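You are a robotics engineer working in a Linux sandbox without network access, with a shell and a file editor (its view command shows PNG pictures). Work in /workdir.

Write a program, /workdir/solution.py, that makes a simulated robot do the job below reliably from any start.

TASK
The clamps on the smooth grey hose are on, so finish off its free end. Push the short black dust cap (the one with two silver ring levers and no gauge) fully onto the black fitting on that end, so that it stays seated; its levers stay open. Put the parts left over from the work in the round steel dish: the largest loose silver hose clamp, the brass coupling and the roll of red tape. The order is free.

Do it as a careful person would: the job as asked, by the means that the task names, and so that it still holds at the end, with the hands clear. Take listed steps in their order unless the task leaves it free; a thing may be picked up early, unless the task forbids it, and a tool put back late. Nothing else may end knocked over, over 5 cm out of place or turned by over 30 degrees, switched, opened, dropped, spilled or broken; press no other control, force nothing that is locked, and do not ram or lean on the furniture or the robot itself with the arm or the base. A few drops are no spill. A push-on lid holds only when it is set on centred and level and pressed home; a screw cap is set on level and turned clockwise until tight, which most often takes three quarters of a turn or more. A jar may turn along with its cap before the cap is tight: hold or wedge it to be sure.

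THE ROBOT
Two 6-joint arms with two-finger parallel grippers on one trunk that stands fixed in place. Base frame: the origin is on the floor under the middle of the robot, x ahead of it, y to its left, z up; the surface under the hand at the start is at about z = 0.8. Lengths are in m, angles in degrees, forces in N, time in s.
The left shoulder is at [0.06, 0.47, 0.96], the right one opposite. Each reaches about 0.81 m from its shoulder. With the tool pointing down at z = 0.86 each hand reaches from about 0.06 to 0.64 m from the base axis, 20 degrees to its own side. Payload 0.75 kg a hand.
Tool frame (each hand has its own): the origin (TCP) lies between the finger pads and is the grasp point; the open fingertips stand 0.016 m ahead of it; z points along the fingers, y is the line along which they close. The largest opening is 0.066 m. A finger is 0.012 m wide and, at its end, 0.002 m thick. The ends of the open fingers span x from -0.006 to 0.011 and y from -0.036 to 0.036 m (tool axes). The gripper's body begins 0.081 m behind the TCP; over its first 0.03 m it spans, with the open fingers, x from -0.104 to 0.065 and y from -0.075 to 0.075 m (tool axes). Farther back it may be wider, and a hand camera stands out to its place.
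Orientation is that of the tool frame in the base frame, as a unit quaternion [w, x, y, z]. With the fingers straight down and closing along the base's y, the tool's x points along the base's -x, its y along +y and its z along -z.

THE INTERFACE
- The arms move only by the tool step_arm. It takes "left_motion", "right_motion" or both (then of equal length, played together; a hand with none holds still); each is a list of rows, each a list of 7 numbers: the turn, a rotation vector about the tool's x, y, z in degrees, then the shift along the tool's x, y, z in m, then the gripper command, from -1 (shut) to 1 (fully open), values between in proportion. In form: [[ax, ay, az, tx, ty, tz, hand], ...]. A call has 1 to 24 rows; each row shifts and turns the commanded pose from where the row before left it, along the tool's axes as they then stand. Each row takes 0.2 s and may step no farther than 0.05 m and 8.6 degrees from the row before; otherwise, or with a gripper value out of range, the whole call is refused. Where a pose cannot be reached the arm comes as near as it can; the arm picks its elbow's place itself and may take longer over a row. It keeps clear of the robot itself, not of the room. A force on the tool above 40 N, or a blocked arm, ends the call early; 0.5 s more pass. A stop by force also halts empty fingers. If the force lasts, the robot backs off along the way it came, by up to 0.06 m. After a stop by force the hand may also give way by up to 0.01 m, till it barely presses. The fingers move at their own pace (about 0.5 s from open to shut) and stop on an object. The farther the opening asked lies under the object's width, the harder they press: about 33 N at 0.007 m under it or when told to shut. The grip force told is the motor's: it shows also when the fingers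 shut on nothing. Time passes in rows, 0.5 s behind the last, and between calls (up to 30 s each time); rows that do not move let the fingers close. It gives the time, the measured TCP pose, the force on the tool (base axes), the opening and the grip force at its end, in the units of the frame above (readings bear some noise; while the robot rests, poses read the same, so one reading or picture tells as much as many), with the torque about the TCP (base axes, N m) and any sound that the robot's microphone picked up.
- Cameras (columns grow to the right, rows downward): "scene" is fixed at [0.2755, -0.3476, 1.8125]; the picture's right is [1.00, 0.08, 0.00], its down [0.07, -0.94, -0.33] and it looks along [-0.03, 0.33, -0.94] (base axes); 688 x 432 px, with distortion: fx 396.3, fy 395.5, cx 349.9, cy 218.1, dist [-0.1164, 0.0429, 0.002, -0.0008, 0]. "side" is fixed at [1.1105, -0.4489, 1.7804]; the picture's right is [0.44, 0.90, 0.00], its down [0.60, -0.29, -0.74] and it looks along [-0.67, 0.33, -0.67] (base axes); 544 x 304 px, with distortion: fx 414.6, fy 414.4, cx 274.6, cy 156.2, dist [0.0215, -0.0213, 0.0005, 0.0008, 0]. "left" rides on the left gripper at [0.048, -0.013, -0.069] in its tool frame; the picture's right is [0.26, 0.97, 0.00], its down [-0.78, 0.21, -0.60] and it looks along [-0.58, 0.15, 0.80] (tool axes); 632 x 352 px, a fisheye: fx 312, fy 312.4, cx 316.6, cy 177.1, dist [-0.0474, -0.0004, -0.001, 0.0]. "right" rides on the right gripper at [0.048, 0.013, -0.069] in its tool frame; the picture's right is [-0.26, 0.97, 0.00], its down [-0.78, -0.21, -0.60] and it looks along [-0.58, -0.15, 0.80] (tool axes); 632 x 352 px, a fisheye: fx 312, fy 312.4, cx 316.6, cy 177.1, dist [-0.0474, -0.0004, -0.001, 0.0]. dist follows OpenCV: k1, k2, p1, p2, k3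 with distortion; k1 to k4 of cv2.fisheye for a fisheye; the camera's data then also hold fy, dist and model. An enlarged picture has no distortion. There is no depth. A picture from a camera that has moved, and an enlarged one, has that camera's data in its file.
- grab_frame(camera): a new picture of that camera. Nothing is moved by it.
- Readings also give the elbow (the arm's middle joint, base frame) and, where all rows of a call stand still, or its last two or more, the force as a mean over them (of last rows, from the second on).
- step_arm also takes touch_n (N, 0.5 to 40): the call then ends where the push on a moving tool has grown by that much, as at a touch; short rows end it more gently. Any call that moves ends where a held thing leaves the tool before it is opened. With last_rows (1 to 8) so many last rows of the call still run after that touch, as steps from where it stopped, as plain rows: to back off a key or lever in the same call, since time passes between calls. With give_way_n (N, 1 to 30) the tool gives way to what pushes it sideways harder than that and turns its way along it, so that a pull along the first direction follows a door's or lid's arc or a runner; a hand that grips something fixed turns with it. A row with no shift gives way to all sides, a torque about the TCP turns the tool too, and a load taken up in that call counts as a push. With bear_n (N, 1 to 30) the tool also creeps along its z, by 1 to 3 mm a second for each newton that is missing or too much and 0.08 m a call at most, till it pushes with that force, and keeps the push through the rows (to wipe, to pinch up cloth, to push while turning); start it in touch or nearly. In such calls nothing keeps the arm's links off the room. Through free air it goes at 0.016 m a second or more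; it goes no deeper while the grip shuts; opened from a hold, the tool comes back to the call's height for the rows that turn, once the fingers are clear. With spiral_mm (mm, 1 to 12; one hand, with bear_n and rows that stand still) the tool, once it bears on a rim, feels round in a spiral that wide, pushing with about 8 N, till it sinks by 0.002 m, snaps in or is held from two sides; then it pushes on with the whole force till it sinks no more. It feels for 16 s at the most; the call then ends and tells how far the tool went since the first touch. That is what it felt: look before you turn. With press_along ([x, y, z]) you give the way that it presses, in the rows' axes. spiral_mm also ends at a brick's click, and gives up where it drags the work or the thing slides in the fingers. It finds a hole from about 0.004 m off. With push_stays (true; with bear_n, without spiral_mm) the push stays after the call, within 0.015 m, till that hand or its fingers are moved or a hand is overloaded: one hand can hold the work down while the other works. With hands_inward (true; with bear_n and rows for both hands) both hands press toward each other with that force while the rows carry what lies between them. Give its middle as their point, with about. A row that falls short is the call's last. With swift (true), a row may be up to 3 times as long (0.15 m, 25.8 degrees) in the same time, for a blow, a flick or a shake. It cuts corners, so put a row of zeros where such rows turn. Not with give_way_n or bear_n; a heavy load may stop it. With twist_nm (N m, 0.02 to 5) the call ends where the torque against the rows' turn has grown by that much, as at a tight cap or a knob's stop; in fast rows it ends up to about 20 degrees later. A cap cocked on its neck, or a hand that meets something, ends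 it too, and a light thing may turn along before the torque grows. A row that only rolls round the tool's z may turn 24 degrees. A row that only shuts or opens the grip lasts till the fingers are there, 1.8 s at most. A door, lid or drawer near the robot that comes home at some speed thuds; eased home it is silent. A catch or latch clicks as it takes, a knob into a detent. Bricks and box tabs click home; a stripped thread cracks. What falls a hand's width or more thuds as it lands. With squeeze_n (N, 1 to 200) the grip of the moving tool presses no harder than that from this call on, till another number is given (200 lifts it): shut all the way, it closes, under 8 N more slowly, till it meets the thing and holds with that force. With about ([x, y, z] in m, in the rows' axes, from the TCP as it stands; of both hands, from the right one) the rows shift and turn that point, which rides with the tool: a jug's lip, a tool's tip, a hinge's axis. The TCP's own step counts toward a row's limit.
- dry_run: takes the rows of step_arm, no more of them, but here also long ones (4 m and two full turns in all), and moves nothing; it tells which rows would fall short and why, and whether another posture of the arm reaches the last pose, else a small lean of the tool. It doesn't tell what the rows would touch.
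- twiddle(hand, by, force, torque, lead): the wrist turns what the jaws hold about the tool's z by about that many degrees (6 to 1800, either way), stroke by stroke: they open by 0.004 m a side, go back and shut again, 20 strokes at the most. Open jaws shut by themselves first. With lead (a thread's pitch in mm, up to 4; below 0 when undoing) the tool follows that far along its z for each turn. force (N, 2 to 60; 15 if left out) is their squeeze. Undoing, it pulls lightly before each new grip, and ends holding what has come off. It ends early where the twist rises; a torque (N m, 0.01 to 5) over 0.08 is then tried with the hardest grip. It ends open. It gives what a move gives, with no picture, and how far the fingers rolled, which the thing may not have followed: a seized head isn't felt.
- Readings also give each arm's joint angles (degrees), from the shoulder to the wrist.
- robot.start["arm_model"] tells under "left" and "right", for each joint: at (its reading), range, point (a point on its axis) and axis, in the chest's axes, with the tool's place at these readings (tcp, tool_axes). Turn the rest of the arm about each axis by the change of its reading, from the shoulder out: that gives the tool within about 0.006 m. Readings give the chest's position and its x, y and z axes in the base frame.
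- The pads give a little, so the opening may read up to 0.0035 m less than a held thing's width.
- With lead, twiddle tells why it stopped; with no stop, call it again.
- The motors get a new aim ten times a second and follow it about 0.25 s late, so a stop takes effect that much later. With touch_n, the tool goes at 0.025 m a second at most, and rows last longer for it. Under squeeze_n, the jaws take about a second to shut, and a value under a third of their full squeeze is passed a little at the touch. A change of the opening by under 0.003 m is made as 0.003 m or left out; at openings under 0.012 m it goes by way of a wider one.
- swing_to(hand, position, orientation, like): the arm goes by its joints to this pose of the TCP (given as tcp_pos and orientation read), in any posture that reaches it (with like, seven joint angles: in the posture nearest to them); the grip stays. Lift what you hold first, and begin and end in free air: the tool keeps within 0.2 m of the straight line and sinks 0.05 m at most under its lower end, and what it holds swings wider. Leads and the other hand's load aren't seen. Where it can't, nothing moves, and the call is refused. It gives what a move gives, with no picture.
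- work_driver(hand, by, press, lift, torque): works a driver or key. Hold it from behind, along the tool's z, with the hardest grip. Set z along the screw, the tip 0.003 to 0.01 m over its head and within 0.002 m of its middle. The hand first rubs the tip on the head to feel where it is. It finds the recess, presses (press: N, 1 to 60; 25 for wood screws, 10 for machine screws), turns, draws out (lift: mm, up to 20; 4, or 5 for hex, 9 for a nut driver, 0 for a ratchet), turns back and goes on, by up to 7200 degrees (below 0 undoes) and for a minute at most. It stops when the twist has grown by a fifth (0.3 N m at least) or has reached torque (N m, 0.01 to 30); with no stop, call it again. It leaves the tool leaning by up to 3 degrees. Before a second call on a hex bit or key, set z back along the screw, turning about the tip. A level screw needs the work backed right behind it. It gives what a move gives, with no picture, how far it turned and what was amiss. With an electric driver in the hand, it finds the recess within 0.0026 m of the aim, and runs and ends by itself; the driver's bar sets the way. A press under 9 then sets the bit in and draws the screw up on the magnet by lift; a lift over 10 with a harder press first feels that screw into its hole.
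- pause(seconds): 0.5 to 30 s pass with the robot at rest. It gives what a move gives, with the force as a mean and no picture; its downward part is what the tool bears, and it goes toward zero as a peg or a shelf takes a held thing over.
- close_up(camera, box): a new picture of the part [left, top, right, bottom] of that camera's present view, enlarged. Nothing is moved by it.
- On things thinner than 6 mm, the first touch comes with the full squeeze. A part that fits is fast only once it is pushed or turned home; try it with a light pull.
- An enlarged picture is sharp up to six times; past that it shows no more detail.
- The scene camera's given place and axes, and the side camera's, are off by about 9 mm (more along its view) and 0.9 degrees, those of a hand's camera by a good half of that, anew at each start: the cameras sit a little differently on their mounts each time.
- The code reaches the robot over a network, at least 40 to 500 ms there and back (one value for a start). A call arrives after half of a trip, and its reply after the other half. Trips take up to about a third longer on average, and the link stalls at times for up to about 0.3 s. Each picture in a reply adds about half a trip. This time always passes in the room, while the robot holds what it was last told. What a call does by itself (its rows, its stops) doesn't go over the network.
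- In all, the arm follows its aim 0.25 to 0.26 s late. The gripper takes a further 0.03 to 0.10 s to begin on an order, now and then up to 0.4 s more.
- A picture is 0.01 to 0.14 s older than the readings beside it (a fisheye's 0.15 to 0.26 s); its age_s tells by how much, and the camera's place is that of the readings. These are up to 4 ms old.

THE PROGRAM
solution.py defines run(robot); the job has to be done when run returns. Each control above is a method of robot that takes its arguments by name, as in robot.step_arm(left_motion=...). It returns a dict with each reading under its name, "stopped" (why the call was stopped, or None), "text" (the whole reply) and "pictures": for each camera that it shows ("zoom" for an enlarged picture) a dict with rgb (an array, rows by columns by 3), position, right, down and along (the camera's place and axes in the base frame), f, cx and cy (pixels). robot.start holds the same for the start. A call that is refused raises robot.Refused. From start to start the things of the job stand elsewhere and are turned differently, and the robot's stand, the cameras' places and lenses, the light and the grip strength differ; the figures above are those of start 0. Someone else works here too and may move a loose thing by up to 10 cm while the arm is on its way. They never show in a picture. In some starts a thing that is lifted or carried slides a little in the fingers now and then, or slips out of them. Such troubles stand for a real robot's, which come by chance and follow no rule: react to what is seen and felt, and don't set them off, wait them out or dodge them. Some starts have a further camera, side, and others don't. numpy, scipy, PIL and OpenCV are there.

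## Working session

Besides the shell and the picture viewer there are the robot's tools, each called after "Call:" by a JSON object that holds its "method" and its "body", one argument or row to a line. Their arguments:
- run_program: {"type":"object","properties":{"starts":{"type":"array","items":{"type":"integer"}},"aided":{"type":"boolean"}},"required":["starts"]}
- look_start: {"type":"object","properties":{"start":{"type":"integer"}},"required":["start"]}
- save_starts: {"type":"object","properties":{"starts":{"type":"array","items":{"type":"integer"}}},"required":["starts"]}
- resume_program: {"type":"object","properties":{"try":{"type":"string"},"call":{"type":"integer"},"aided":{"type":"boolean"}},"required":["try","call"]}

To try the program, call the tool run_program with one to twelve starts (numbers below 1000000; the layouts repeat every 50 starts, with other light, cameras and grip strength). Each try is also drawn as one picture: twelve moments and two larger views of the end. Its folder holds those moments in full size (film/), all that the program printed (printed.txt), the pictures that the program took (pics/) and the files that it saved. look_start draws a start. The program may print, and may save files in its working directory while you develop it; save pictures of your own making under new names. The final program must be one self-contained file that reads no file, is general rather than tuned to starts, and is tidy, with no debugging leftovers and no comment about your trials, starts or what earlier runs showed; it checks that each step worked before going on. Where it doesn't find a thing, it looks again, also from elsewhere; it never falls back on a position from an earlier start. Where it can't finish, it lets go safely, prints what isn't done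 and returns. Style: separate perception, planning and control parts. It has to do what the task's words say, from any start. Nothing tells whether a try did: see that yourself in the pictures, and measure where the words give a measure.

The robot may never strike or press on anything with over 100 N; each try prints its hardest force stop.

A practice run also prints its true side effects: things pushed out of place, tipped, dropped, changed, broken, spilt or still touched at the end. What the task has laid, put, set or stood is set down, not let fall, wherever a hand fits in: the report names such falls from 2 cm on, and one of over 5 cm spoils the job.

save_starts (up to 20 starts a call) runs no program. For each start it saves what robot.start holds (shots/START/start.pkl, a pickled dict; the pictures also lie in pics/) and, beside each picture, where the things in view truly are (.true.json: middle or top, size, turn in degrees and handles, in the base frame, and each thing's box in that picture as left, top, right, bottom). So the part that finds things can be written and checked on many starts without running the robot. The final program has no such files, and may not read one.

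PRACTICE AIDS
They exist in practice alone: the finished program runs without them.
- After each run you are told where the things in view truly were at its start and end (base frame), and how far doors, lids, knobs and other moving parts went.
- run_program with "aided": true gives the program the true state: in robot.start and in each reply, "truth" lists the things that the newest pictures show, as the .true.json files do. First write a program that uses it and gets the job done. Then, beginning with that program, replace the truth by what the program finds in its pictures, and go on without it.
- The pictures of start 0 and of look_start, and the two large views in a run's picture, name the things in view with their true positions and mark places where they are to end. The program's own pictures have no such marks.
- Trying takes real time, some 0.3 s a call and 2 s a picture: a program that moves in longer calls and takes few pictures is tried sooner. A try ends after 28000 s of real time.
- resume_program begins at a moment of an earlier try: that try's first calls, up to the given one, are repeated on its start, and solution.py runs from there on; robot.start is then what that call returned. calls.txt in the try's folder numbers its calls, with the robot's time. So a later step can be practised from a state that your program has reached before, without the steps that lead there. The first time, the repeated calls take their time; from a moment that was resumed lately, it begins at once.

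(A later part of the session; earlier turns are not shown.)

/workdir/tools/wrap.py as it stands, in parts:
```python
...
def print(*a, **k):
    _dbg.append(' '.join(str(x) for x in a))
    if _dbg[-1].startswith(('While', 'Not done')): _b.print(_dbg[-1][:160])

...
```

Call:
{"method": "run_program", "body": {
  "starts": [400,403,404,412,415,416,420,429,435,438]
}}

```text
start 400: the program ran to its end; ended at 407 s after 236 calls; force stops 0; side effects: none; picture: runs/041_start400/film.png
truly, at the start (base frame, m): wide hose clamp middle [0.384, 0.067, 0.805], turned 178.0 degrees; steel parts dish middle [0.299, 0.204, 0.821], turned 78.0 degrees; cam adapter middle [0.478, -0.331, 0.817], turned -132.0 degrees; brass coupling middle [0.259, -0.003, 0.814], turned -8.0 degrees; insulating tape middle [0.259, -0.183, 0.809], turned 72.0 degrees; dust cap second cam lever middle [0.341, -0.104, 0.818], turned to 125.0 degrees (shut 0.0, open 125.0); dust cap middle [0.369, -0.07, 0.818], turned 90.0 degrees; dust cap first cam lever middle [0.341, -0.036, 0.818], turned to 125.0 degrees (shut 0.0, open 125.0); wide clamp screw middle [0.363, 0.056, 0.805], turned to -0.0 degrees (shut 0.0, open 720.0); rear clamp screw middle [0.484, -0.359, 0.827], turned to 0.0 degrees (shut 0.0, open 1980.0); gauge coupler first cam lever middle [0.509, 0.191, 0.818], turned to 0.0 degrees (shut 0.0, open 125.0); nut driver middle [0.528, -0.028, 0.816], turned 94.0 degrees; test valve lever middle [0.516, 0.265, 0.845], turned to 0.0 degrees (shut 0.0, open 90.0); gauge coupler middle [0.532, 0.24, 0.827], turned -177.0 degrees; gauge coupler second cam lever middle [0.56, 0.193, 0.818], turned to 0.0 degrees (shut 0.0, open 125.0); outlet hose middle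 [0.608, -0.318, 0.847]
truly, at the end (base frame, m): wide hose clamp middle [0.282, 0.175, 0.819], turned -102.0 degrees; steel parts dish middle [0.299, 0.204, 0.821], turned 78.0 degrees; cam adapter middle [0.477, -0.339, 0.817], turned -129.0 degrees; brass coupling middle [0.328, 0.196, 0.828], turned 73.0 degrees; insulating tape middle [0.289, 0.231, 0.823], turned 80.0 degrees; dust cap first cam lever middle [0.455, -0.359, 0.825], turned to 125.0 degrees (shut 0.0, open 125.0); rear clamp screw middle [0.485, -0.367, 0.828], turned to 1.6 degrees (shut 0.0, open 1980.0); dust cap middle [0.455, -0.315, 0.821], turned -129.0 degrees; battery plug middle [0.585, 0.537, 0.893], turned 90.0 degrees; pump rocker switch middle [0.581, 0.594, 0.869], turned to -12.0 degrees (shut -12.0, open 12.0); dust cap second cam lever middle [0.498, -0.306, 0.817], turned to 125.0 degrees (shut 0.0, open 125.0); battery isolator knob middle [0.58, 0.661, 0.877], turned to 0.0 degrees (shut 0.0, open 90.0); test valve lever middle [0.516, 0.265, 0.845], turned to 0.0 degrees (shut 0.0, open 90.0); battery lead middle [0.644, 0.643, 0.987]; worn rubber gasket middle [0.605, 0.45, 0.802], turned 90.0 degrees; wide clamp screw middle [0.29, 0.152, 0.819], turned to 0.0 degrees (shut 0.0, open 720.0)
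truly, parts that move: dust cap second cam lever turns from 0 (shut) to 125 (open) degrees: 125 at the start, 125 to 125 on the way, 125 at the end; dust cap first cam lever turns from 0 (shut) to 125 (open) degrees: 125 at the start, 125 to 125 on the way, 125 at the end; wide clamp screw turns from 0 (shut) to 720 (open) degrees: -0 at the start, -0 to -0 on the way, 0 at the end; rear clamp screw turns from 0 (shut) to 1980 (open) degrees: 0 at the start, 0 to 1.6 on the way, 1.6 at the end; gauge coupler first cam lever turns from 0 (shut) to 125 (open) degrees: 0 at the start, 0 to 0 on the way, 0 at the end; test valve lever turns from 0 (shut) to 90 (open) degrees: 0 at the start, 0 to 0 on the way, 0 at the end; gauge coupler second cam lever turns from 0 (shut) to 125 (open) degrees: 0 at the start, 0 to 0 on the way, 0 at the end; pump rocker switch turns from -12 (shut) to 12 (open) degrees: -12 at the start, -12 to -12 on the way, -12 at the end

start 403: the program ran to its end; ended at 420 s after 217 calls; force stops 0; side effects: none; picture: runs/041_start403/film.png
truly, at the start (base frame, m): wide hose clamp middle [0.402, 0.062, 0.805], turned -176.0 degrees; steel parts dish middle [0.322, 0.229, 0.821], turned 62.0 degrees; cam adapter middle [0.478, -0.331, 0.817], turned -132.0 degrees; brass coupling middle [0.301, 0.01, 0.814], turned -174.0 degrees; insulating tape middle [0.258, -0.105, 0.809], turned -96.0 degrees; dust cap second cam lever middle [0.341, -0.104, 0.818], turned to 125.0 degrees (shut 0.0, open 125.0); dust cap middle [0.369, -0.07, 0.818], turned 90.0 degrees; wide clamp screw middle [0.382, 0.048, 0.805], turned to -0.0 degrees (shut 0.0, open 720.0); dust cap first cam lever middle [0.341, -0.036, 0.818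], turned to 125.0 degrees (shut 0.0, open 125.0); nut driver middle [0.528, -0.028, 0.816], turned 94.0 degrees; gauge coupler first cam lever middle [0.509, 0.191, 0.818], turned to 0.0 degrees (shut 0.0, open 125.0); test valve lever middle [0.516, 0.265, 0.845], turned to 0.0 degrees (shut 0.0, open 90.0); gauge coupler middle [0.532, 0.24, 0.827], turned -177.0 degrees; gauge coupler second cam lever middle [0.56, 0.193, 0.818], turned to 0.0 degrees (shut 0.0, open 125.0); rear clamp screw middle [0.484, -0.359, 0.827], turned to 0.0 degrees (shut 0.0, open 1980.0); outlet hose middle [0.608, -0.318, 0.847]
truly, at the end (base frame, m): wide hose clamp middle [0.318, 0.195, 0.819], turned -79.0 degrees; steel parts dish middle [0.322, 0.229, 0.821], turned 62.0 degrees; cam adapter middle [0.477, -0.337, 0.817], turned -129.0 degrees; brass coupling middle [0.36, 0.234, 0.828], turned 102.0 degrees; insulating tape middle [0.302, 0.252, 0.823], turned -55.0 degrees; dust cap first cam lever middle [0.455, -0.357, 0.827], turned to 125.0 degrees (shut 0.0, open 125.0); rear clamp screw middle [0.484, -0.365, 0.828], turned to 0.8 degrees (shut 0.0, open 1980.0); dust cap middle [0.455, -0.313, 0.821], turned -129.0 degrees; dust cap second cam lever middle [0.498, -0.305, 0.815], turned to 125.0 degrees (shut 0.0, open 125.0); test valve lever middle [0.516, 0.265, 0.845], turned to 0.0 degrees (shut 0.0, open 90.0); battery lead middle [0.644, 0.643, 0.987]; wide clamp screw middle [0.334, 0.177, 0.819], turned to 0.0 degrees (shut 0.0, open 720.0); outlet hose middle [0.608, -0.32, 0.848]; gauge coupler middle [0.532, 0.24, 0.827], turned -177.0 degrees; gauge coupler first cam lever middle [0.509, 0.191, 0.818], turned to 0.0 degrees (shut 0.0, open 125.0);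 sponge middle [0.55, 0.79, 0.816]
truly, parts that move: dust cap second cam lever turns from 0 (shut) to 125 (open) degrees: 125 at the start, 125 to 125 on the way, 125 at the end; wide clamp screw turns from 0 (shut) to 720 (open) degrees: -0 at the start, -0 to -0 on the way, 0 at the end; dust cap first cam lever turns from 0 (shut) to 125 (open) degrees: 125 at the start, 125 to 125 on the way, 125 at the end; gauge coupler first cam lever turns from 0 (shut) to 125 (open) degrees: 0 at the start, 0 to 0 on the way, 0 at the end; test valve lever turns from 0 (shut) to 90 (open) degrees: 0 at the start, 0 to 0 on the way, 0 at the end; gauge coupler second cam lever turns from 0 (shut) to 125 (open) degrees: 0 at the start, 0 to 0 on the way, 0 at the end; rear clamp screw turns from 0 (shut) to 1980 (open) degrees: 0 at the start, 0 to 0.8 on the way, 0.8 at the end; gauge needle turns from 0 (shut) to 270 (open) degrees: 0 at the start, 0 to 0 on the way, 0 at the end

start 404: the program ran to its end; ended at 367 s after 222 calls; force stops 0; side effects: none; picture: runs/041_start404/film.png
truly, at the start (base frame, m): wide hose clamp middle [0.399, 0.062, 0.805], turned -27.0 degrees; steel parts dish middle [0.329, 0.209, 0.821], turned -179.0 degrees; cam adapter middle [0.478, -0.28, 0.817], turned -132.0 degrees; brass coupling middle [0.31, 0.057, 0.814], turned 147.0 degrees; insulating tape middle [0.302, -0.142, 0.809], turned 115.0 degrees; dust cap first cam lever middle [0.341, 0.015, 0.819], turned to 125.0 degrees (shut 0.0, open 125.0); wide clamp screw middle [0.422, 0.064, 0.805], turned to -0.0 degrees (shut 0.0, open 720.0); dust cap middle [0.369, -0.02, 0.818], turned 90.0 degrees; dust cap second cam lever middle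 [0.341, -0.054, 0.818], turned to 125.0 degrees (shut 0.0, open 125.0); nut driver middle [0.528, 0.022, 0.816], turned 94.0 degrees; gauge coupler first cam lever middle [0.509, 0.241, 0.818], turned to 0.0 degrees (shut 0.0, open 125.0); test valve lever middle [0.516, 0.315, 0.845], turned to 0.0 degrees (shut 0.0, open 90.0); gauge coupler middle [0.532, 0.29, 0.827], turned -177.0 degrees; gauge coupler second cam lever middle [0.56, 0.243, 0.818], turned to 0.0 degrees (shut 0.0, open 125.0); rear clamp screw middle [0.484, -0.309, 0.827], turned to 0.0 degrees (shut 0.0, open 1980.0); outlet hose middle [0.608, -0.268, 0.847]
truly, at the end (base frame, m): wide hose clamp middle [0.323, 0.177, 0.819], turned 98.0 degrees; steel parts dish middle [0.329, 0.209, 0.821], turned -179.0 degrees; cam adapter middle [0.477, -0.285, 0.817], turned -131.0 degrees; brass coupling middle [0.36, 0.212, 0.828], turned -122.0 degrees; insulating tape middle [0.321, 0.239, 0.823], turned 140.0 degrees; dust cap first cam lever middle [0.455, -0.305, 0.823], turned to 125.0 degrees (shut 0.0, open 125.0); rear clamp screw middle [0.485, -0.313, 0.828], turned to 0.1 degrees (shut 0.0, open 1980.0); battery plug middle [0.585, 0.588, 0.893], turned 90.0 degrees; test valve lever middle [0.516, 0.315, 0.845], turned to 0.0 degrees (shut 0.0, open 90.0); dust cap middle [0.456, -0.26, 0.821], turned -130.0 degrees; pump rocker switch middle [0.581, 0.645, 0.869], turned to -12.0 degrees (shut -12.0, open 12.0); wide clamp screw middle [0.307, 0.196, 0.819], turned to 0.0 degrees (shut 0.0, open 720.0); dust cap second cam lever middle [0.499, -0.252, 0.818], turned to 125.0 degrees (shut 0.0, open 125.0); gauge coupler middle [0.532, 0.29, 0.827], turned -177.0 degrees; worn rubber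 gasket middle [0.605, 0.5, 0.802], turned 90.0 degrees; battery isolator knob middle [0.579, 0.711, 0.877], turned to 0.0 degrees (shut 0.0, open 90.0)
truly, parts that move: dust cap first cam lever turns from 0 (shut) to 125 (open) degrees: 125 at the start, 125 to 125 on the way, 125 at the end; wide clamp screw turns from 0 (shut) to 720 (open) degrees: -0 at the start, -0 to -0 on the way, 0 at the end; dust cap second cam lever turns from 0 (shut) to 125 (open) degrees: 125 at the start, 125 to 125 on the way, 125 at the end; gauge coupler first cam lever turns from 0 (shut) to 125 (open) degrees: 0 at the start, 0 to 0 on the way, 0 at the end; test valve lever turns from 0 (shut) to 90 (open) degrees: 0 at the start, 0 to 0 on the way, 0 at the end; gauge coupler second cam lever turns from 0 (shut) to 125 (open) degrees: 0 at the start, 0 to 0 on the way, 0 at the end; rear clamp screw turns from 0 (shut) to 1980 (open) degrees: 0 at the start, 0 to 0.1 on the way, 0.1 at the end; pump rocker switch turns from -12 (shut) to 12 (open) degrees: -12 at the start, -12 to -12 on the way, -12 at the end

start 412: the program ran to its end; ended at 352 s after 231 calls; force stops 0; side effects: none; picture: runs/041_start412/film.png
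truly, at the start (base frame, m): wide hose clamp middle [0.48, 0.089, 0.805], turned -78.0 degrees; steel parts dish middle [0.441, 0.253, 0.821], turned 146.0 degrees; cam adapter middle [0.528, -0.281, 0.817], turned -132.0 degrees; brass coupling middle [0.371, 0.083, 0.814], turned 164.0 degrees; insulating tape middle [0.394, -0.148, 0.809], turned 177.0 degrees; dust cap first cam lever middle [0.391, 0.014, 0.818], turned to 125.0 degrees (shut 0.0, open 125.0); wide clamp screw middle [0.496, 0.072, 0.805], turned to -0.0 degrees (shut 0.0, open 720.0); gauge coupler first cam lever middle [0.559, 0.241, 0.818], turned to 0.0 degrees (shut 0.0, open 125.0); test valve lever middle [0.566, 0.315, 0.845], turned to 0.0 degrees (shut 0.0, open 90.0); dust cap middle [0.419, -0.02, 0.818], turned 90.0 degrees; gauge coupler middle [0.582, 0.29, 0.827], turned -177.0 degrees; dust cap second cam lever middle [0.391, -0.054, 0.818], turned to 125.0 degrees (shut 0.0, open 125.0); nut driver middle [0.578, 0.022, 0.816], turned 94.0 degrees; gauge coupler second cam lever middle [0.61, 0.243, 0.818], turned to 0.0 degrees (shut 0.0, open 125.0); hose clamp middle [0.672, 0.36, 0.809], turned -170.0 degrees; clamp tray middle [0.7, 0.365, 0.815], turned 90.0 degrees
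truly, at the end (base frame, m): wide hose clamp middle [0.423, 0.23, 0.819], turned 16.0 degrees; steel parts dish middle [0.44, 0.255, 0.821], turned 146.0 degrees; cam adapter middle [0.527, -0.285, 0.817], turned -130.0 degrees; brass coupling middle [0.472, 0.252, 0.828], turned -109.0 degrees; insulating tape middle [0.424, 0.281, 0.823], turned 175.0 degrees; dust cap first cam lever middle [0.505, -0.305, 0.826], turned to 125.0 degrees (shut 0.0, open 125.0); wide clamp screw middle [0.439, 0.248, 0.819], turned to 0.0 degrees (shut 0.0, open 720.0); test valve lever middle [0.566, 0.315, 0.845], turned to 0.0 degrees (shut 0.0, open 90.0); dust cap middle [0.505, -0.261, 0.821], turned -130.0 degrees; gauge coupler middle [0.582, 0.29, 0.827], turned -177.0 degrees; dust cap second cam lever middle [0.549, -0.253, 0.816], turned to 125.0 degrees (shut 0.0, open 125.0); worn rubber gasket middle [0.655, 0.5, 0.802], turned 90.0 degrees; gauge coupler first cam lever middle [0.559, 0.241, 0.818], turned to 0.0 degrees (shut 0.0, open 125.0)
truly, parts that move: dust cap first cam lever turns from 0 (shut) to 125 (open) degrees: 125 at the start, 125 to 125 on the way, 125 at the end; wide clamp screw turns from 0 (shut) to 720 (open) degrees: -0 at the start, -0 to -0 on the way, 0 at the end; gauge coupler first cam lever turns from 0 (shut) to 125 (open) degrees: 0 at the start, 0 to 0 on the way, 0 at the end; test valve lever turns from 0 (shut) to 90 (open) degrees: 0 at the start, 0 to 0 on the way, 0 at the end; dust cap second cam lever turns from 0 (shut) to 125 (open) degrees: 125 at the start, 125 to 125 on the way, 125 at the end; gauge coupler second cam lever turns from 0 (shut) to 125 (open) degrees: 0 at the start, 0 to 0 on the way, 0 at the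 end; rear clamp screw turns from 0 (shut) to 1980 (open) degrees: 0 at the start, 0 to 0.2 on the way, 0.2 at the end; spare clamp screw turns from 0 (shut) to 720 (open) degrees: 0 at the start, 0 to 0 on the way, 0 at the end

start 415: the program ran to its end; ended at 342 s after 224 calls; force stops 0; side effects: none; picture: runs/041_start415/film.png
truly, at the start (base frame, m): wide hose clamp middle [0.456, 0.083, 0.805], turned -35.0 degrees; steel parts dish middle [0.37, 0.313, 0.821], turned 12.0 degrees; cam adapter middle [0.478, -0.231, 0.817], turned -132.0 degrees; brass coupling middle [0.277, 0.115, 0.814], turned -6.0 degrees; insulating tape middle [0.325, -0.072, 0.809], turned 38.0 degrees; dust cap first cam lever middle [0.341, 0.064, 0.818], turned to 125.0 degrees (shut 0.0, open 125.0); dust cap middle [0.369, 0.03, 0.818], turned 90.0 degrees; dust cap second cam lever middle [0.341, -0.004, 0.818], turned to 125.0 degrees (shut 0.0, open 125.0); rear clamp screw middle [0.484, -0.259, 0.827], turned to 0.0 degrees (shut 0.0, open 1980.0); nut driver middle [0.528, 0.072, 0.816], turned 94.0 degrees; gauge coupler first cam lever middle [0.509, 0.291, 0.818], turned to 0.0 degrees (shut 0.0, open 125.0); outlet hose middle [0.608, -0.218, 0.847]; test valve lever middle [0.516, 0.365, 0.845], turned to 0.0 degrees (shut 0.0, open 90.0); gauge coupler middle [0.532, 0.34, 0.827], turned -177.0 degrees; gauge coupler second cam lever middle [0.56, 0.293, 0.818], turned to 0.0 degrees (shut 0.0, open 125.0); timber offcut middle [0.64, -0.214, 0.818], turned 90.0 degrees
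truly, at the end (base frame, m): wide hose clamp middle [0.372, 0.287, 0.819], turned 113.0 degrees; steel parts dish middle [0.367, 0.316, 0.821], turned 12.0 degrees; cam adapter middle [0.479, -0.234, 0.817], turned -132.0 degrees; brass coupling middle [0.4, 0.323, 0.828], turned 48.0 degrees; insulating tape middle [0.357, 0.344, 0.823], turned 69.0 degrees; wide clamp screw middle [0.353, 0.301, 0.819], turned to 0.0 degrees (shut 0.0, open 720.0); test valve lever middle [0.516, 0.365, 0.845], turned to 0.0 degrees (shut 0.0, open 90.0); gauge coupler middle [0.532, 0.34, 0.827], turned -177.0 degrees; dust cap first cam lever middle [0.456, -0.253, 0.824], turned to 125.0 degrees (shut 0.0, open 125.0); rear clamp screw middle [0.485, -0.262, 0.828], turned to 0.0 degrees (shut 0.0, open 1980.0); gauge coupler first cam lever middle [0.509, 0.291, 0.818], turned to 0.0 degrees (shut 0.0, open 125.0); worn rubber gasket middle [0.605, 0.55, 0.802], turned 90.0 degrees; dust cap middle [0.458, -0.209, 0.821], turned -132.0 degrees; gauge coupler second cam lever middle [0.56, 0.293, 0.818], turned to 0.0 degrees (shut 0.0, open 125.0); hose clamp middle [0.622, 0.41, 0.809], turned -170.0 degrees; dust cap second cam lever middle [0.502, -0.202, 0.817], turned to 125.0 degrees (shut 0.0, open 125.0)
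truly, parts that move: dust cap first cam lever turns from 0 (shut) to 125 (open) degrees: 125 at the start, 125 to 125 on the way, 125 at the end; dust cap second cam lever turns from 0 (shut) to 125 (open) degrees: 125 at the start, 125 to 125 on the way, 125 at the end; rear clamp screw turns from 0 (shut) to 1980 (open) degrees: 0 at the start, 0 to 0 on the way, 0 at the end; gauge coupler first cam lever turns from 0 (shut) to 125 (open) degrees: 0 at the start, 0 to 0 on the way, 0 at the end; test valve lever turns from 0 (shut) to 90 (open) degrees: 0 at the start, 0 to 0 on the way, 0 at the end; gauge coupler second cam lever turns from 0 (shut) to 125 (open) degrees: 0 at the start, 0 to 0 on the way, 0 at the end; battery isolator knob turns from 0 (shut) to 90 (open) degrees: 0 at the start, 0 to 0 on the way, 0 at the end; spare clamp screw turns from 0 (shut) to 720 (open) degrees: 0 at the start, 0 to 0 on the way, 0 at the end

start 416: the program ran to its end; ended at 423 s after 221 calls; force stops 1, the hardest at 40 N; side effects: none; picture: runs/041_start416/film.png
truly, at the start (base frame, m): wide hose clamp middle [0.447, 0.07, 0.805], turned -83.0 degrees; steel parts dish middle [0.394, 0.303, 0.821], turned -22.0 degrees; cam adapter middle [0.478, -0.281, 0.817], turned -132.0 degrees; brass coupling middle [0.32, 0.115, 0.814], turned 25.0 degrees; insulating tape middle [0.296, -0.113, 0.809], turned 14.0 degrees; dust cap second cam lever middle [0.341, -0.054, 0.818], turned to 125.0 degrees (shut 0.0, open 125.0); dust cap middle [0.369, -0.02, 0.818], turned 90.0 degrees; dust cap first cam lever middle [0.341, 0.014, 0.818], turned to 125.0 degrees (shut 0.0, open 125.0); gauge coupler first cam lever middle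 [0.509, 0.241, 0.818], turned to 0.0 degrees (shut 0.0, open 125.0); test valve lever middle [0.516, 0.315, 0.845], turned to 0.0 degrees (shut 0.0, open 90.0); gauge coupler middle [0.532, 0.29, 0.827], turned -177.0 degrees; nut driver middle [0.528, 0.022, 0.816], turned 94.0 degrees; gauge coupler second cam lever middle [0.56, 0.243, 0.818], turned to 0.0 degrees (shut 0.0, open 125.0); rear clamp screw middle [0.484, -0.309, 0.827], turned to 0.0 degrees (shut 0.0, open 1980.0); outlet hose middle [0.608, -0.268, 0.847]
truly, at the end (base frame, m): wide hose clamp middle [0.39, 0.276, 0.819], turned 25.0 degrees; steel parts dish middle [0.394, 0.303, 0.821], turned -22.0 degrees; cam adapter middle [0.477, -0.285, 0.817], turned -131.0 degrees; brass coupling middle [0.432, 0.307, 0.828], turned 92.0 degrees; insulating tape middle [0.374, 0.326, 0.823], turned 54.0 degrees; wide clamp screw middle [0.403, 0.296, 0.819], turned to 0.0 degrees (shut 0.0, open 720.0); dust cap first cam lever middle [0.455, -0.305, 0.826], turned to 125.0 degrees (shut 0.0, open 125.0); battery plug middle [0.585, 0.587, 0.893], turned 90.0 degrees; test valve lever middle [0.516, 0.315, 0.845], turned to 0.0 degrees (shut 0.0, open 90.0); dust cap middle [0.456, -0.26, 0.821], turned -130.0 degrees; pump rocker switch middle [0.581, 0.644, 0.869], turned to -12.0 degrees (shut -12.0, open 12.0); gauge coupler middle [0.532, 0.29, 0.827], turned -177.0 degrees; dust cap second cam lever middle [0.499, -0.253, 0.816], turned to 125.0 degrees (shut 0.0, open 125.0); worn rubber gasket middle [0.605, 0.5, 0.802], turned 90.0 degrees; battery isolator knob middle [0.58, 0.711, 0.877], turned to 0.0 degrees (shut 0.0, open 90.0); gauge coupler first cam lever middle [0.509, 0.241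, 0.818], turned to 0.0 degrees (shut 0.0, open 125.0)
truly, parts that move: dust cap second cam lever turns from 0 (shut) to 125 (open) degrees: 125 at the start, 125 to 125 on the way, 125 at the end; dust cap first cam lever turns from 0 (shut) to 125 (open) degrees: 125 at the start, 125 to 125 on the way, 125 at the end; gauge coupler first cam lever turns from 0 (shut) to 125 (open) degrees: 0 at the start, 0 to 0 on the way, 0 at the end; test valve lever turns from 0 (shut) to 90 (open) degrees: 0 at the start, 0 to 0 on the way, 0 at the end; gauge coupler second cam lever turns from 0 (shut) to 125 (open) degrees: 0 at the start, 0 to 0 on the way, 0 at the end; rear clamp screw turns from 0 (shut) to 1980 (open) degrees: 0 at the start, 0 to 0 on the way, 0 at the end; pump rocker switch turns from -12 (shut) to 12 (open) degrees: -12 at the start, -12 to -12 on the way, -12 at the end; battery isolator knob turns from 0 (shut) to 90 (open) degrees: 0 at the start, 0 to 0 on the way, 0 at the end
While dealing with the brass coupling: stopped in row 4 (left hand): the force on the tool passed its limit at 40 N (the readings are from after the stop); the commanded pose is now the measured one.

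start 420: the program ran to its end; ended at 545 s after 257 calls; force stops 2, the hardest at 40 N; side effects: none; picture: runs/041_start420/film.png
truly, at the start (base frame, m): wide hose clamp middle [0.495, 0.054, 0.805], turned 121.0 degrees; steel parts dish middle [0.425, 0.18, 0.821], turned -90.0 degrees; cam adapter middle [0.528, -0.33, 0.817], turned -132.0 degrees; brass coupling middle [0.339, 0.038, 0.814], turned -91.0 degrees; insulating tape middle [0.337, -0.259, 0.809], turned -6.0 degrees; wide clamp screw middle [0.474, 0.065, 0.805], turned to -0.0 degrees (shut 0.0, open 720.0); dust cap first cam lever middle [0.391, -0.035, 0.818], turned to 125.0 degrees (shut 0.0, open 125.0); dust cap middle [0.419, -0.07, 0.818], turned 90.0 degrees; gauge coupler first cam lever middle [0.559, 0.191, 0.818], turned to 0.0 degrees (shut 0.0, open 125.0); dust cap second cam lever middle [0.391, -0.104, 0.818], turned to 125.0 degrees (shut 0.0, open 125.0); test valve lever middle [0.566, 0.265, 0.845], turned to 0.0 degrees (shut 0.0, open 90.0); nut driver middle [0.578, -0.028, 0.816], turned 94.0 degrees; gauge coupler middle [0.582, 0.24, 0.827], turned -177.0 degrees; gauge coupler second cam lever middle [0.61, 0.193, 0.818], turned to 0.0 degrees (shut 0.0, open 125.0); hose clamp middle [0.672, 0.311, 0.809], turned -170.0 degrees
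truly, at the end (base frame, m): wide hose clamp middle [0.403, 0.155, 0.819], turned 13.0 degrees; steel parts dish middle [0.425, 0.18, 0.821], turned -90.0 degrees; cam adapter middle [0.528, -0.339, 0.817], turned -129.0 degrees; brass coupling middle [0.453, 0.17, 0.828], turned -110.0 degrees; insulating tape middle [0.413, 0.208, 0.823], turned 43.0 degrees; dust cap first cam lever middle [0.507, -0.359, 0.828], turned to 125.0 degrees (shut 0.0, open 125.0); rear clamp screw middle [0.536, -0.367, 0.828], turned to 3.0 degrees (shut 0.0, open 1980.0); dust cap middle [0.506, -0.315, 0.821], turned -129.0 degrees; battery plug middle [0.635, 0.538, 0.893], turned 90.0 degrees; dust cap second cam lever middle [0.549, -0.307, 0.813], turned to 125.0 degrees (shut 0.0, open 125.0); battery isolator knob middle [0.629, 0.661, 0.877], turned to 0.0 degrees (shut 0.0, open 90.0); test valve lever middle [0.566, 0.265, 0.845], turned to 0.0 degrees (shut 0.0, open 90.0); wide clamp screw middle [0.42, 0.171, 0.819], turned to 0.0 degrees (shut 0.0, open 720.0); battery lead middle [0.694, 0.643, 0.987]; worn rubber gasket middle [0.655, 0.45, 0.802], turned 90.0 degrees; gauge needle middle [0.583, 0.219, 0.855], turned to 0.0 degrees (shut 0.0, open 270.0)
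truly, parts that move: wide clamp screw turns from 0 (shut) to 720 (open) degrees: -0 at the start, -0 to -0 on the way, 0 at the end; dust cap first cam lever turns from 0 (shut) to 125 (open) degrees: 125 at the start, 125 to 125 on the way, 125 at the end; gauge coupler first cam lever turns from 0 (shut) to 125 (open) degrees: 0 at the start, 0 to 0 on the way, 0 at the end; dust cap second cam lever turns from 0 (shut) to 125 (open) degrees: 125 at the start, 125 to 125 on the way, 125 at the end; test valve lever turns from 0 (shut) to 90 (open) degrees: 0 at the start, 0 to 0 on the way, 0 at the end; gauge coupler second cam lever turns from 0 (shut) to 125 (open) degrees: 0 at the start, 0 to 0 on the way, 0 at the end; pump rocker switch turns from -12 (shut) to 12 (open) degrees: -12 at the start, -12 to -12 on the way, -12 at the end; battery isolator knob turns from 0 (shut) to 90 (open) degrees: 0 at the start, 0 to 0 on the way, 0 at the end
While dealing with the dust cap: the dust cap is not where it was seen.

start 429: the program ran to its end; ended at 406 s after 251 calls; force stops 0; side effects: none; picture: runs/041_start429/film.png
truly, at the start (base frame, m): wide hose clamp middle [0.435, 0.03, 0.805], turned -88.0 degrees; steel parts dish middle [0.384, 0.281, 0.821], turned -179.0 degrees; cam adapter middle [0.478, -0.231, 0.817], turned -132.0 degrees; brass coupling middle [0.26, 0.132, 0.814], turned -146.0 degrees; insulating tape middle [0.325, -0.168, 0.809], turned 16.0 degrees; dust cap first cam lever middle [0.341, 0.064, 0.818], turned to 125.0 degrees (shut 0.0, open 125.0); dust cap second cam lever middle [0.341, -0.004, 0.818], turned to 125.0 degrees (shut 0.0, open 125.0); dust cap middle [0.369, 0.03, 0.818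], turned 90.0 degrees; nut driver middle [0.528, 0.072, 0.816], turned 94.0 degrees; gauge coupler first cam lever middle [0.509, 0.291, 0.818], turned to 0.0 degrees (shut 0.0, open 125.0); outlet hose middle [0.608, -0.218, 0.847]; test valve lever middle [0.516, 0.365, 0.845], turned to 0.0 degrees (shut 0.0, open 90.0); gauge coupler middle [0.532, 0.34, 0.827], turned -177.0 degrees; gauge coupler second cam lever middle [0.56, 0.293, 0.818], turned to 0.0 degrees (shut 0.0, open 125.0)
truly, at the end (base frame, m): wide hose clamp middle [0.371, 0.255, 0.819], turned 11.0 degrees; steel parts dish middle [0.384, 0.281, 0.821], turned -178.0 degrees; cam adapter middle [0.477, -0.235, 0.817], turned -130.0 degrees; brass coupling middle [0.418, 0.278, 0.828], turned -101.0 degrees; insulating tape middle [0.373, 0.309, 0.823], turned 69.0 degrees; test valve lever middle [0.516, 0.365, 0.845], turned to 0.0 degrees (shut 0.0, open 90.0); wide clamp screw middle [0.389, 0.271, 0.819], turned to 0.0 degrees (shut 0.0, open 720.0); battery plug middle [0.585, 0.637, 0.893], turned 90.0 degrees; gauge coupler middle [0.532, 0.34, 0.827], turned -177.0 degrees; dust cap first cam lever middle [0.455, -0.255, 0.828], turned to 125.0 degrees (shut 0.0, open 125.0); gauge coupler first cam lever middle [0.509, 0.291, 0.818], turned to 0.0 degrees (shut 0.0, open 125.0); pump rocker switch middle [0.581, 0.694, 0.869], turned to -12.0 degrees (shut -12.0, open 12.0); worn rubber gasket middle [0.605, 0.55, 0.802], turned 90.0 degrees; dust cap middle [0.455, -0.211, 0.821], turned -130.0 degrees; gauge coupler second cam lever middle [0.56, 0.293, 0.818], turned to 0.0 degrees (shut 0.0, open 125.0); hose clamp middle [0.622, 0.41, 0.809], turned -170.0 degrees
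truly, parts that move: dust cap first cam lever turns from 0 (shut) to 125 (open) degrees: 125 at the start, 125 to 125 on the way, 125 at the end; dust cap second cam lever turns from 0 (shut) to 125 (open) degrees: 125 at the start, 125 to 125 on the way, 125 at the end; gauge coupler first cam lever turns from 0 (shut) to 125 (open) degrees: 0 at the start, 0 to 0 on the way, 0 at the end; test valve lever turns from 0 (shut) to 90 (open) degrees: 0 at the start, 0 to 0 on the way, 0 at the end; gauge coupler second cam lever turns from 0 (shut) to 125 (open) degrees: 0 at the start, 0 to 0 on the way, 0 at the end; pump rocker switch turns from -12 (shut) to 12 (open) degrees: -12 at the start, -12 to -12 on the way, -12 at the end; battery isolator knob turns from 0 (shut) to 90 (open) degrees: 0 at the start, 0 to 0 on the way, 0 at the end; rear clamp screw turns from 0 (shut) to 1980 (open) degrees: 0 at the start, 0 to 1.3 on the way, 1.3 at the end
While dealing with the red tape: the left hand lost sight of the red tape.

start 435: the program ran to its end; ended at 465 s after 225 calls; force stops 0; side effects: none; picture: runs/041_start435/film.png
truly, at the start (base frame, m): wide hose clamp middle [0.466, 0.041, 0.805], turned -174.0 degrees; steel parts dish middle [0.375, 0.222, 0.821], turned -108.0 degrees; cam adapter middle [0.528, -0.28, 0.817], turned -132.0 degrees; brass coupling middle [0.315, 0.074, 0.814], turned -71.0 degrees; insulating tape middle [0.329, -0.205, 0.809], turned 118.0 degrees; dust cap first cam lever middle [0.391, 0.015, 0.818], turned to 125.0 degrees (shut 0.0, open 125.0); wide clamp screw middle [0.447, 0.027, 0.805], turned to -0.0 degrees (shut 0.0, open 720.0); dust cap middle [0.419, -0.02, 0.818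], turned 90.0 degrees; dust cap second cam lever middle [0.391, -0.054, 0.818], turned to 125.0 degrees (shut 0.0, open 125.0); gauge coupler first cam lever middle [0.559, 0.241, 0.818], turned to 0.0 degrees (shut 0.0, open 125.0); nut driver middle [0.578, 0.022, 0.816], turned 94.0 degrees; test valve lever middle [0.566, 0.315, 0.845], turned to 0.0 degrees (shut 0.0, open 90.0); gauge coupler middle [0.582, 0.29, 0.827], turned -177.0 degrees; rear clamp screw middle [0.534, -0.309, 0.827], turned to 0.0 degrees (shut 0.0, open 1980.0); outlet hose middle [0.658, -0.268, 0.847]
truly, at the end (base frame, m): wide hose clamp middle [0.354, 0.192, 0.819], turned 140.0 degrees; steel parts dish middle [0.375, 0.222, 0.821], turned -108.0 degrees; cam adapter middle [0.527, -0.284, 0.817], turned -131.0 degrees; brass coupling middle [0.403, 0.212, 0.828], turned -110.0 degrees; insulating tape middle [0.36, 0.245, 0.823], turned 160.0 degrees; dust cap first cam lever middle [0.504, -0.304, 0.824], turned to 125.0 degrees (shut 0.0, open 125.0); rear clamp screw middle [0.534, -0.312, 0.828], turned to 0.0 degrees (shut 0.0, open 1980.0); wide clamp screw middle [0.33, 0.196, 0.819], turned to -0.0 degrees (shut 0.0, open 720.0); test valve lever middle [0.566, 0.315, 0.845], turned to 0.0 degrees (shut 0.0, open 90.0); battery plug middle [0.635, 0.588, 0.893], turned 90.0 degrees; dust cap middle [0.505, -0.259, 0.821], turned -131.0 degrees; gauge needle middle [0.583, 0.269, 0.855], turned to 0.0 degrees (shut 0.0, open 270.0); gauge coupler middle [0.582, 0.29, 0.827], turned -177.0 degrees; dust cap second cam lever middle [0.549, -0.252, 0.817], turned to 125.0 degrees (shut 0.0, open 125.0); battery isolator knob middle [0.629, 0.711, 0.877], turned to 0.0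 degrees (shut 0.0, open 90.0); worn rubber gasket middle [0.655, 0.5, 0.802], turned 90.0 degrees
truly, parts that move: dust cap first cam lever turns from 0 (shut) to 125 (open) degrees: 125 at the start, 125 to 125 on the way, 125 at the end; wide clamp screw turns from 0 (shut) to 720 (open) degrees: -0 at the start, -0 to -0 on the way, -0 at the end; dust cap second cam lever turns from 0 (shut) to 125 (open) degrees: 125 at the start, 125 to 125 on the way, 125 at the end; gauge coupler first cam lever turns from 0 (shut) to 125 (open) degrees: 0 at the start, 0 to 0 on the way, 0 at the end; test valve lever turns from 0 (shut) to 90 (open) degrees: 0 at the start, 0 to 0 on the way, 0 at the end; rear clamp screw turns from 0 (shut) to 1980 (open) degrees: 0 at the start, 0 to 0 on the way, 0 at the end; pump rocker switch turns from -12 (shut) to 12 (open) degrees: -12 at the start, -12 to -12 on the way, -12 at the end; battery isolator knob turns from 0 (shut) to 90 (open) degrees: 0 at the start, 0 to 0 on the way, 0 at the end

start 438: the program ran to its end; ended at 348 s after 201 calls; force stops 0; side effects: none; picture: runs/041_start438/film.png
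truly, at the start (base frame, m): wide hose clamp middle [0.451, 0.189, 0.805], turned 67.0 degrees; steel parts dish middle [0.393, 0.339, 0.821], turned -24.0 degrees; cam adapter middle [0.478, -0.23, 0.817], turned -132.0 degrees; brass coupling middle [0.319, 0.155, 0.814], turned 7.0 degrees; insulating tape middle [0.269, 0.024, 0.809], turned -70.0 degrees; dust cap second cam lever middle [0.341, -0.004, 0.818], turned to 125.0 degrees (shut 0.0, open 125.0); dust cap middle [0.369, 0.03, 0.818], turned 90.0 degrees; dust cap first cam lever middle [0.341, 0.065, 0.818], turned to 125.0 degrees (shut 0.0, open 125.0); rear clamp screw middle [0.484, -0.259, 0.827], turned to 0.0 degrees (shut 0.0, open 1980.0); gauge coupler first cam lever middle [0.509, 0.291, 0.818], turned to 0.0 degrees (shut 0.0, open 125.0); test valve lever middle [0.516, 0.365, 0.845], turned to 0.0 degrees (shut 0.0, open 90.0); nut driver middle [0.528, 0.072, 0.816], turned 94.0 degrees; gauge coupler middle [0.532, 0.34, 0.827], turned -177.0 degrees; gauge coupler second cam lever middle [0.56, 0.293, 0.818], turned to 0.0 degrees (shut 0.0, open 125.0); outlet hose middle [0.608, -0.218, 0.847]
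truly, at the end (base frame, m): wide hose clamp middle [0.371, 0.313, 0.819], turned 11.0 degrees; steel parts dish middle [0.393, 0.339, 0.821], turned -24.0 degrees; cam adapter middle [0.478, -0.24, 0.817], turned -128.0 degrees; brass coupling middle [0.422, 0.33, 0.828], turned 73.0 degrees; insulating tape middle [0.379, 0.366, 0.823], turned -75.0 degrees; wide clamp screw middle [0.389, 0.329, 0.819], turned to 0.0 degrees (shut 0.0, open 720.0); test valve lever middle [0.516, 0.365, 0.845], turned to 0.0 degrees (shut 0.0, open 90.0); dust cap first cam lever middle [0.456, -0.261, 0.825], turned to 125.0 degrees (shut 0.0, open 125.0); gauge coupler middle [0.532, 0.34, 0.827], turned -177.0 degrees; gauge coupler first cam lever middle [0.509, 0.291, 0.818], turned to 0.0 degrees (shut 0.0, open 125.0); dust cap middle [0.455, -0.217, 0.821], turned -128.0 degrees; gauge coupler second cam lever middle [0.56, 0.293, 0.818], turned to 0.0 degrees (shut 0.0, open 125.0); hose clamp middle [0.622, 0.411, 0.809], turned -170.0 degrees; dust cap second cam lever middle [0.498, -0.207, 0.816], turned to 125.0 degrees (shut 0.0, open 125.0); clamp tray middle [0.65, 0.415, 0.815], turned 90.0 degrees
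truly, parts that move: dust cap second cam lever turns from 0 (shut) to 125 (open) degrees: 125 at the start, 125 to 125 on the way, 125 at the end; dust cap first cam lever turns from 0 (shut) to 125 (open) degrees: 125 at the start, 125 to 125 on the way, 125 at the end; rear clamp screw turns from 0 (shut) to 1980 (open) degrees: 0 at the start, 0 to 0.1 on the way, 0.1 at the end; gauge coupler first cam lever turns from 0 (shut) to 125 (open) degrees: 0 at the start, 0 to 0 on the way, 0 at the end; test valve lever turns from 0 (shut) to 90 (open) degrees: 0 at the start, 0 to 0 on the way, 0 at the end; gauge coupler second cam lever turns from 0 (shut) to 125 (open) degrees: 0 at the start, 0 to 0 on the way, 0 at the end; pump rocker switch turns from -12 (shut) to 12 (open) degrees: -12 at the start, -12 to -12 on the way, -12 at the end; battery isolator knob turns from 0 (shut) to 90 (open) degrees: 0 at the start, 0 to 0 on the way, 0 at the end
```

```bash
cd /workdir && ls runs/041_start416; grep -n -i "stop" runs/041_start416/calls.txt | cut -c1-300; grep -n -i "stop" runs/041_start420/calls.txt | cut -c1-300; head -50 runs/041_start416/calls.txt | cut -c1-170
```

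```text
calls.txt
film
film.png
pics
printed.txt
solution.py
1 0.2 s grab_frame
2 5.1 s grab_frame
3 13.9 s step_arm
4 14.3 s close_up
5 15.0 s close_up
6 15.6 s close_up
7 34.5 s step_arm
8 34.9 s grab_frame
9 39.9 s step_arm
10 40.3 s close_up
11 42.6 s step_arm
12 43.0 s close_up
13 43.7 s close_up
14 45.8 s step_arm
15 46.2 s close_up
16 48.2 s step_arm
17 50.1 s step_arm
18 54.0 s step_arm
19 54.4 s close_up
20 55.0 s close_up
21 55.6 s close_up
22 69.0 s step_arm
23 69.3 s grab_frame
24 73.9 s step_arm
25 74.3 s close_up
26 76.3 s step_arm
27 77.3 s step_arm
28 77.7 s close_up
29 79.2 s step_arm
30 79.6 s close_up
31 80.9 s step_arm
32 82.6 s step_arm
33 84.9 s step_arm
34 87.6 s step_arm
35 87.9 s close_up
36 91.2 s step_arm
37 92.9 s step_arm
38 94.0 s step_arm
39 95.1 s step_arm
40 96.4 s step_arm
41 97.7 s step_arm
42 99.4 s step_arm
43 101.5 s step_arm
44 102.9 s step_arm
45 104.9 s step_arm
46 105.2 s close_up
47 106.8 s close_up
48 109.7 s step_arm
49 110.1 s grab_frame
50 114.2 s step_arm
```

View /workdir/runs/041_start416/film.png

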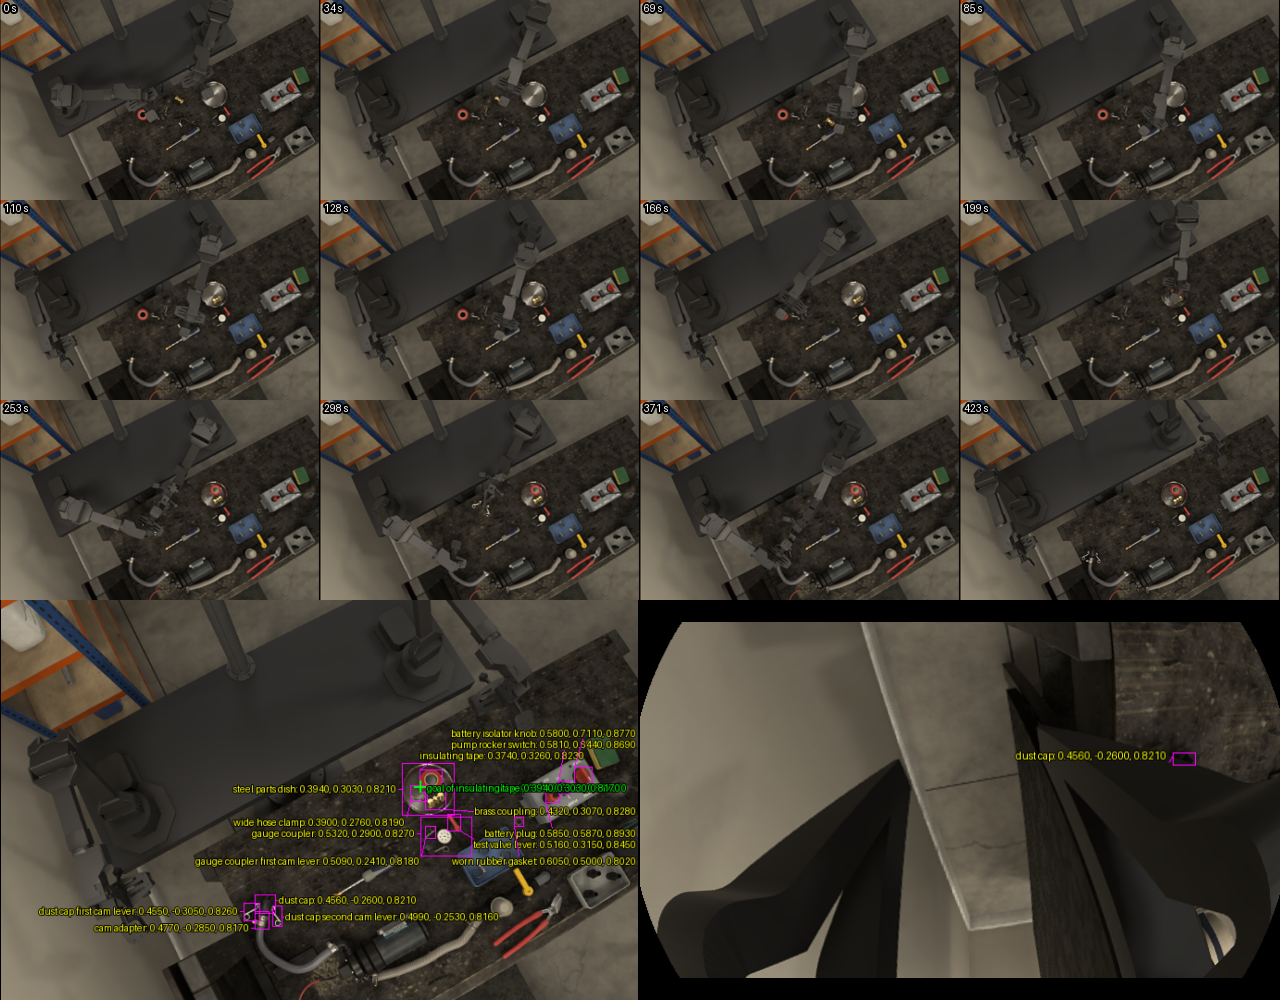

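```bash
cd /workdir && ls runs/041_start416/pics | head -50; python3 - <<'E'
import cv2,glob,numpy as np
fs=sorted(glob.glob('runs/041_start416/pics/*zoom*.png'))[3:7]
print(fs)
ims=[cv2.resize(cv2.imread(f),(320,320)) for f in fs]
cv2.imwrite('v/a.png',np.hstack(ims))
E
```

```text
000_left.json
000_left.png
000_right.json
000_right.png
000_scene.json
000_scene.png
000_side.json
000_side.png
001_left.json
001_left.png
002_right.json
002_right.png
006_zoom.json
006_zoom.png
007_zoom.json
007_zoom.png
008_zoom.json
008_zoom.png
011_left.json
011_left.png
014_zoom.json
014_zoom.png
016_zoom.json
016_zoom.png
017_zoom.json
017_zoom.png
020_zoom.json
020_zoom.png
025_zoom.json
025_zoom.png
026_zoom.json
026_zoom.png
027_zoom.json
027_zoom.png
030_left.json
030_left.png
032_zoom.json
032_zoom.png
036_zoom.json
036_zoom.png
038_zoom.json
038_zoom.png
045_zoom.json
045_zoom.png
059_zoom.json
059_zoom.png
060_zoom.json
060_zoom.png
063_left.json
063_left.png
['runs/041_start416/pics/014_zoom.png', 'runs/041_start416/pics/016_zoom.png', 'runs/041_start416/pics/017_zoom.png', 'runs/041_start416/pics/020_zoom.png']
```

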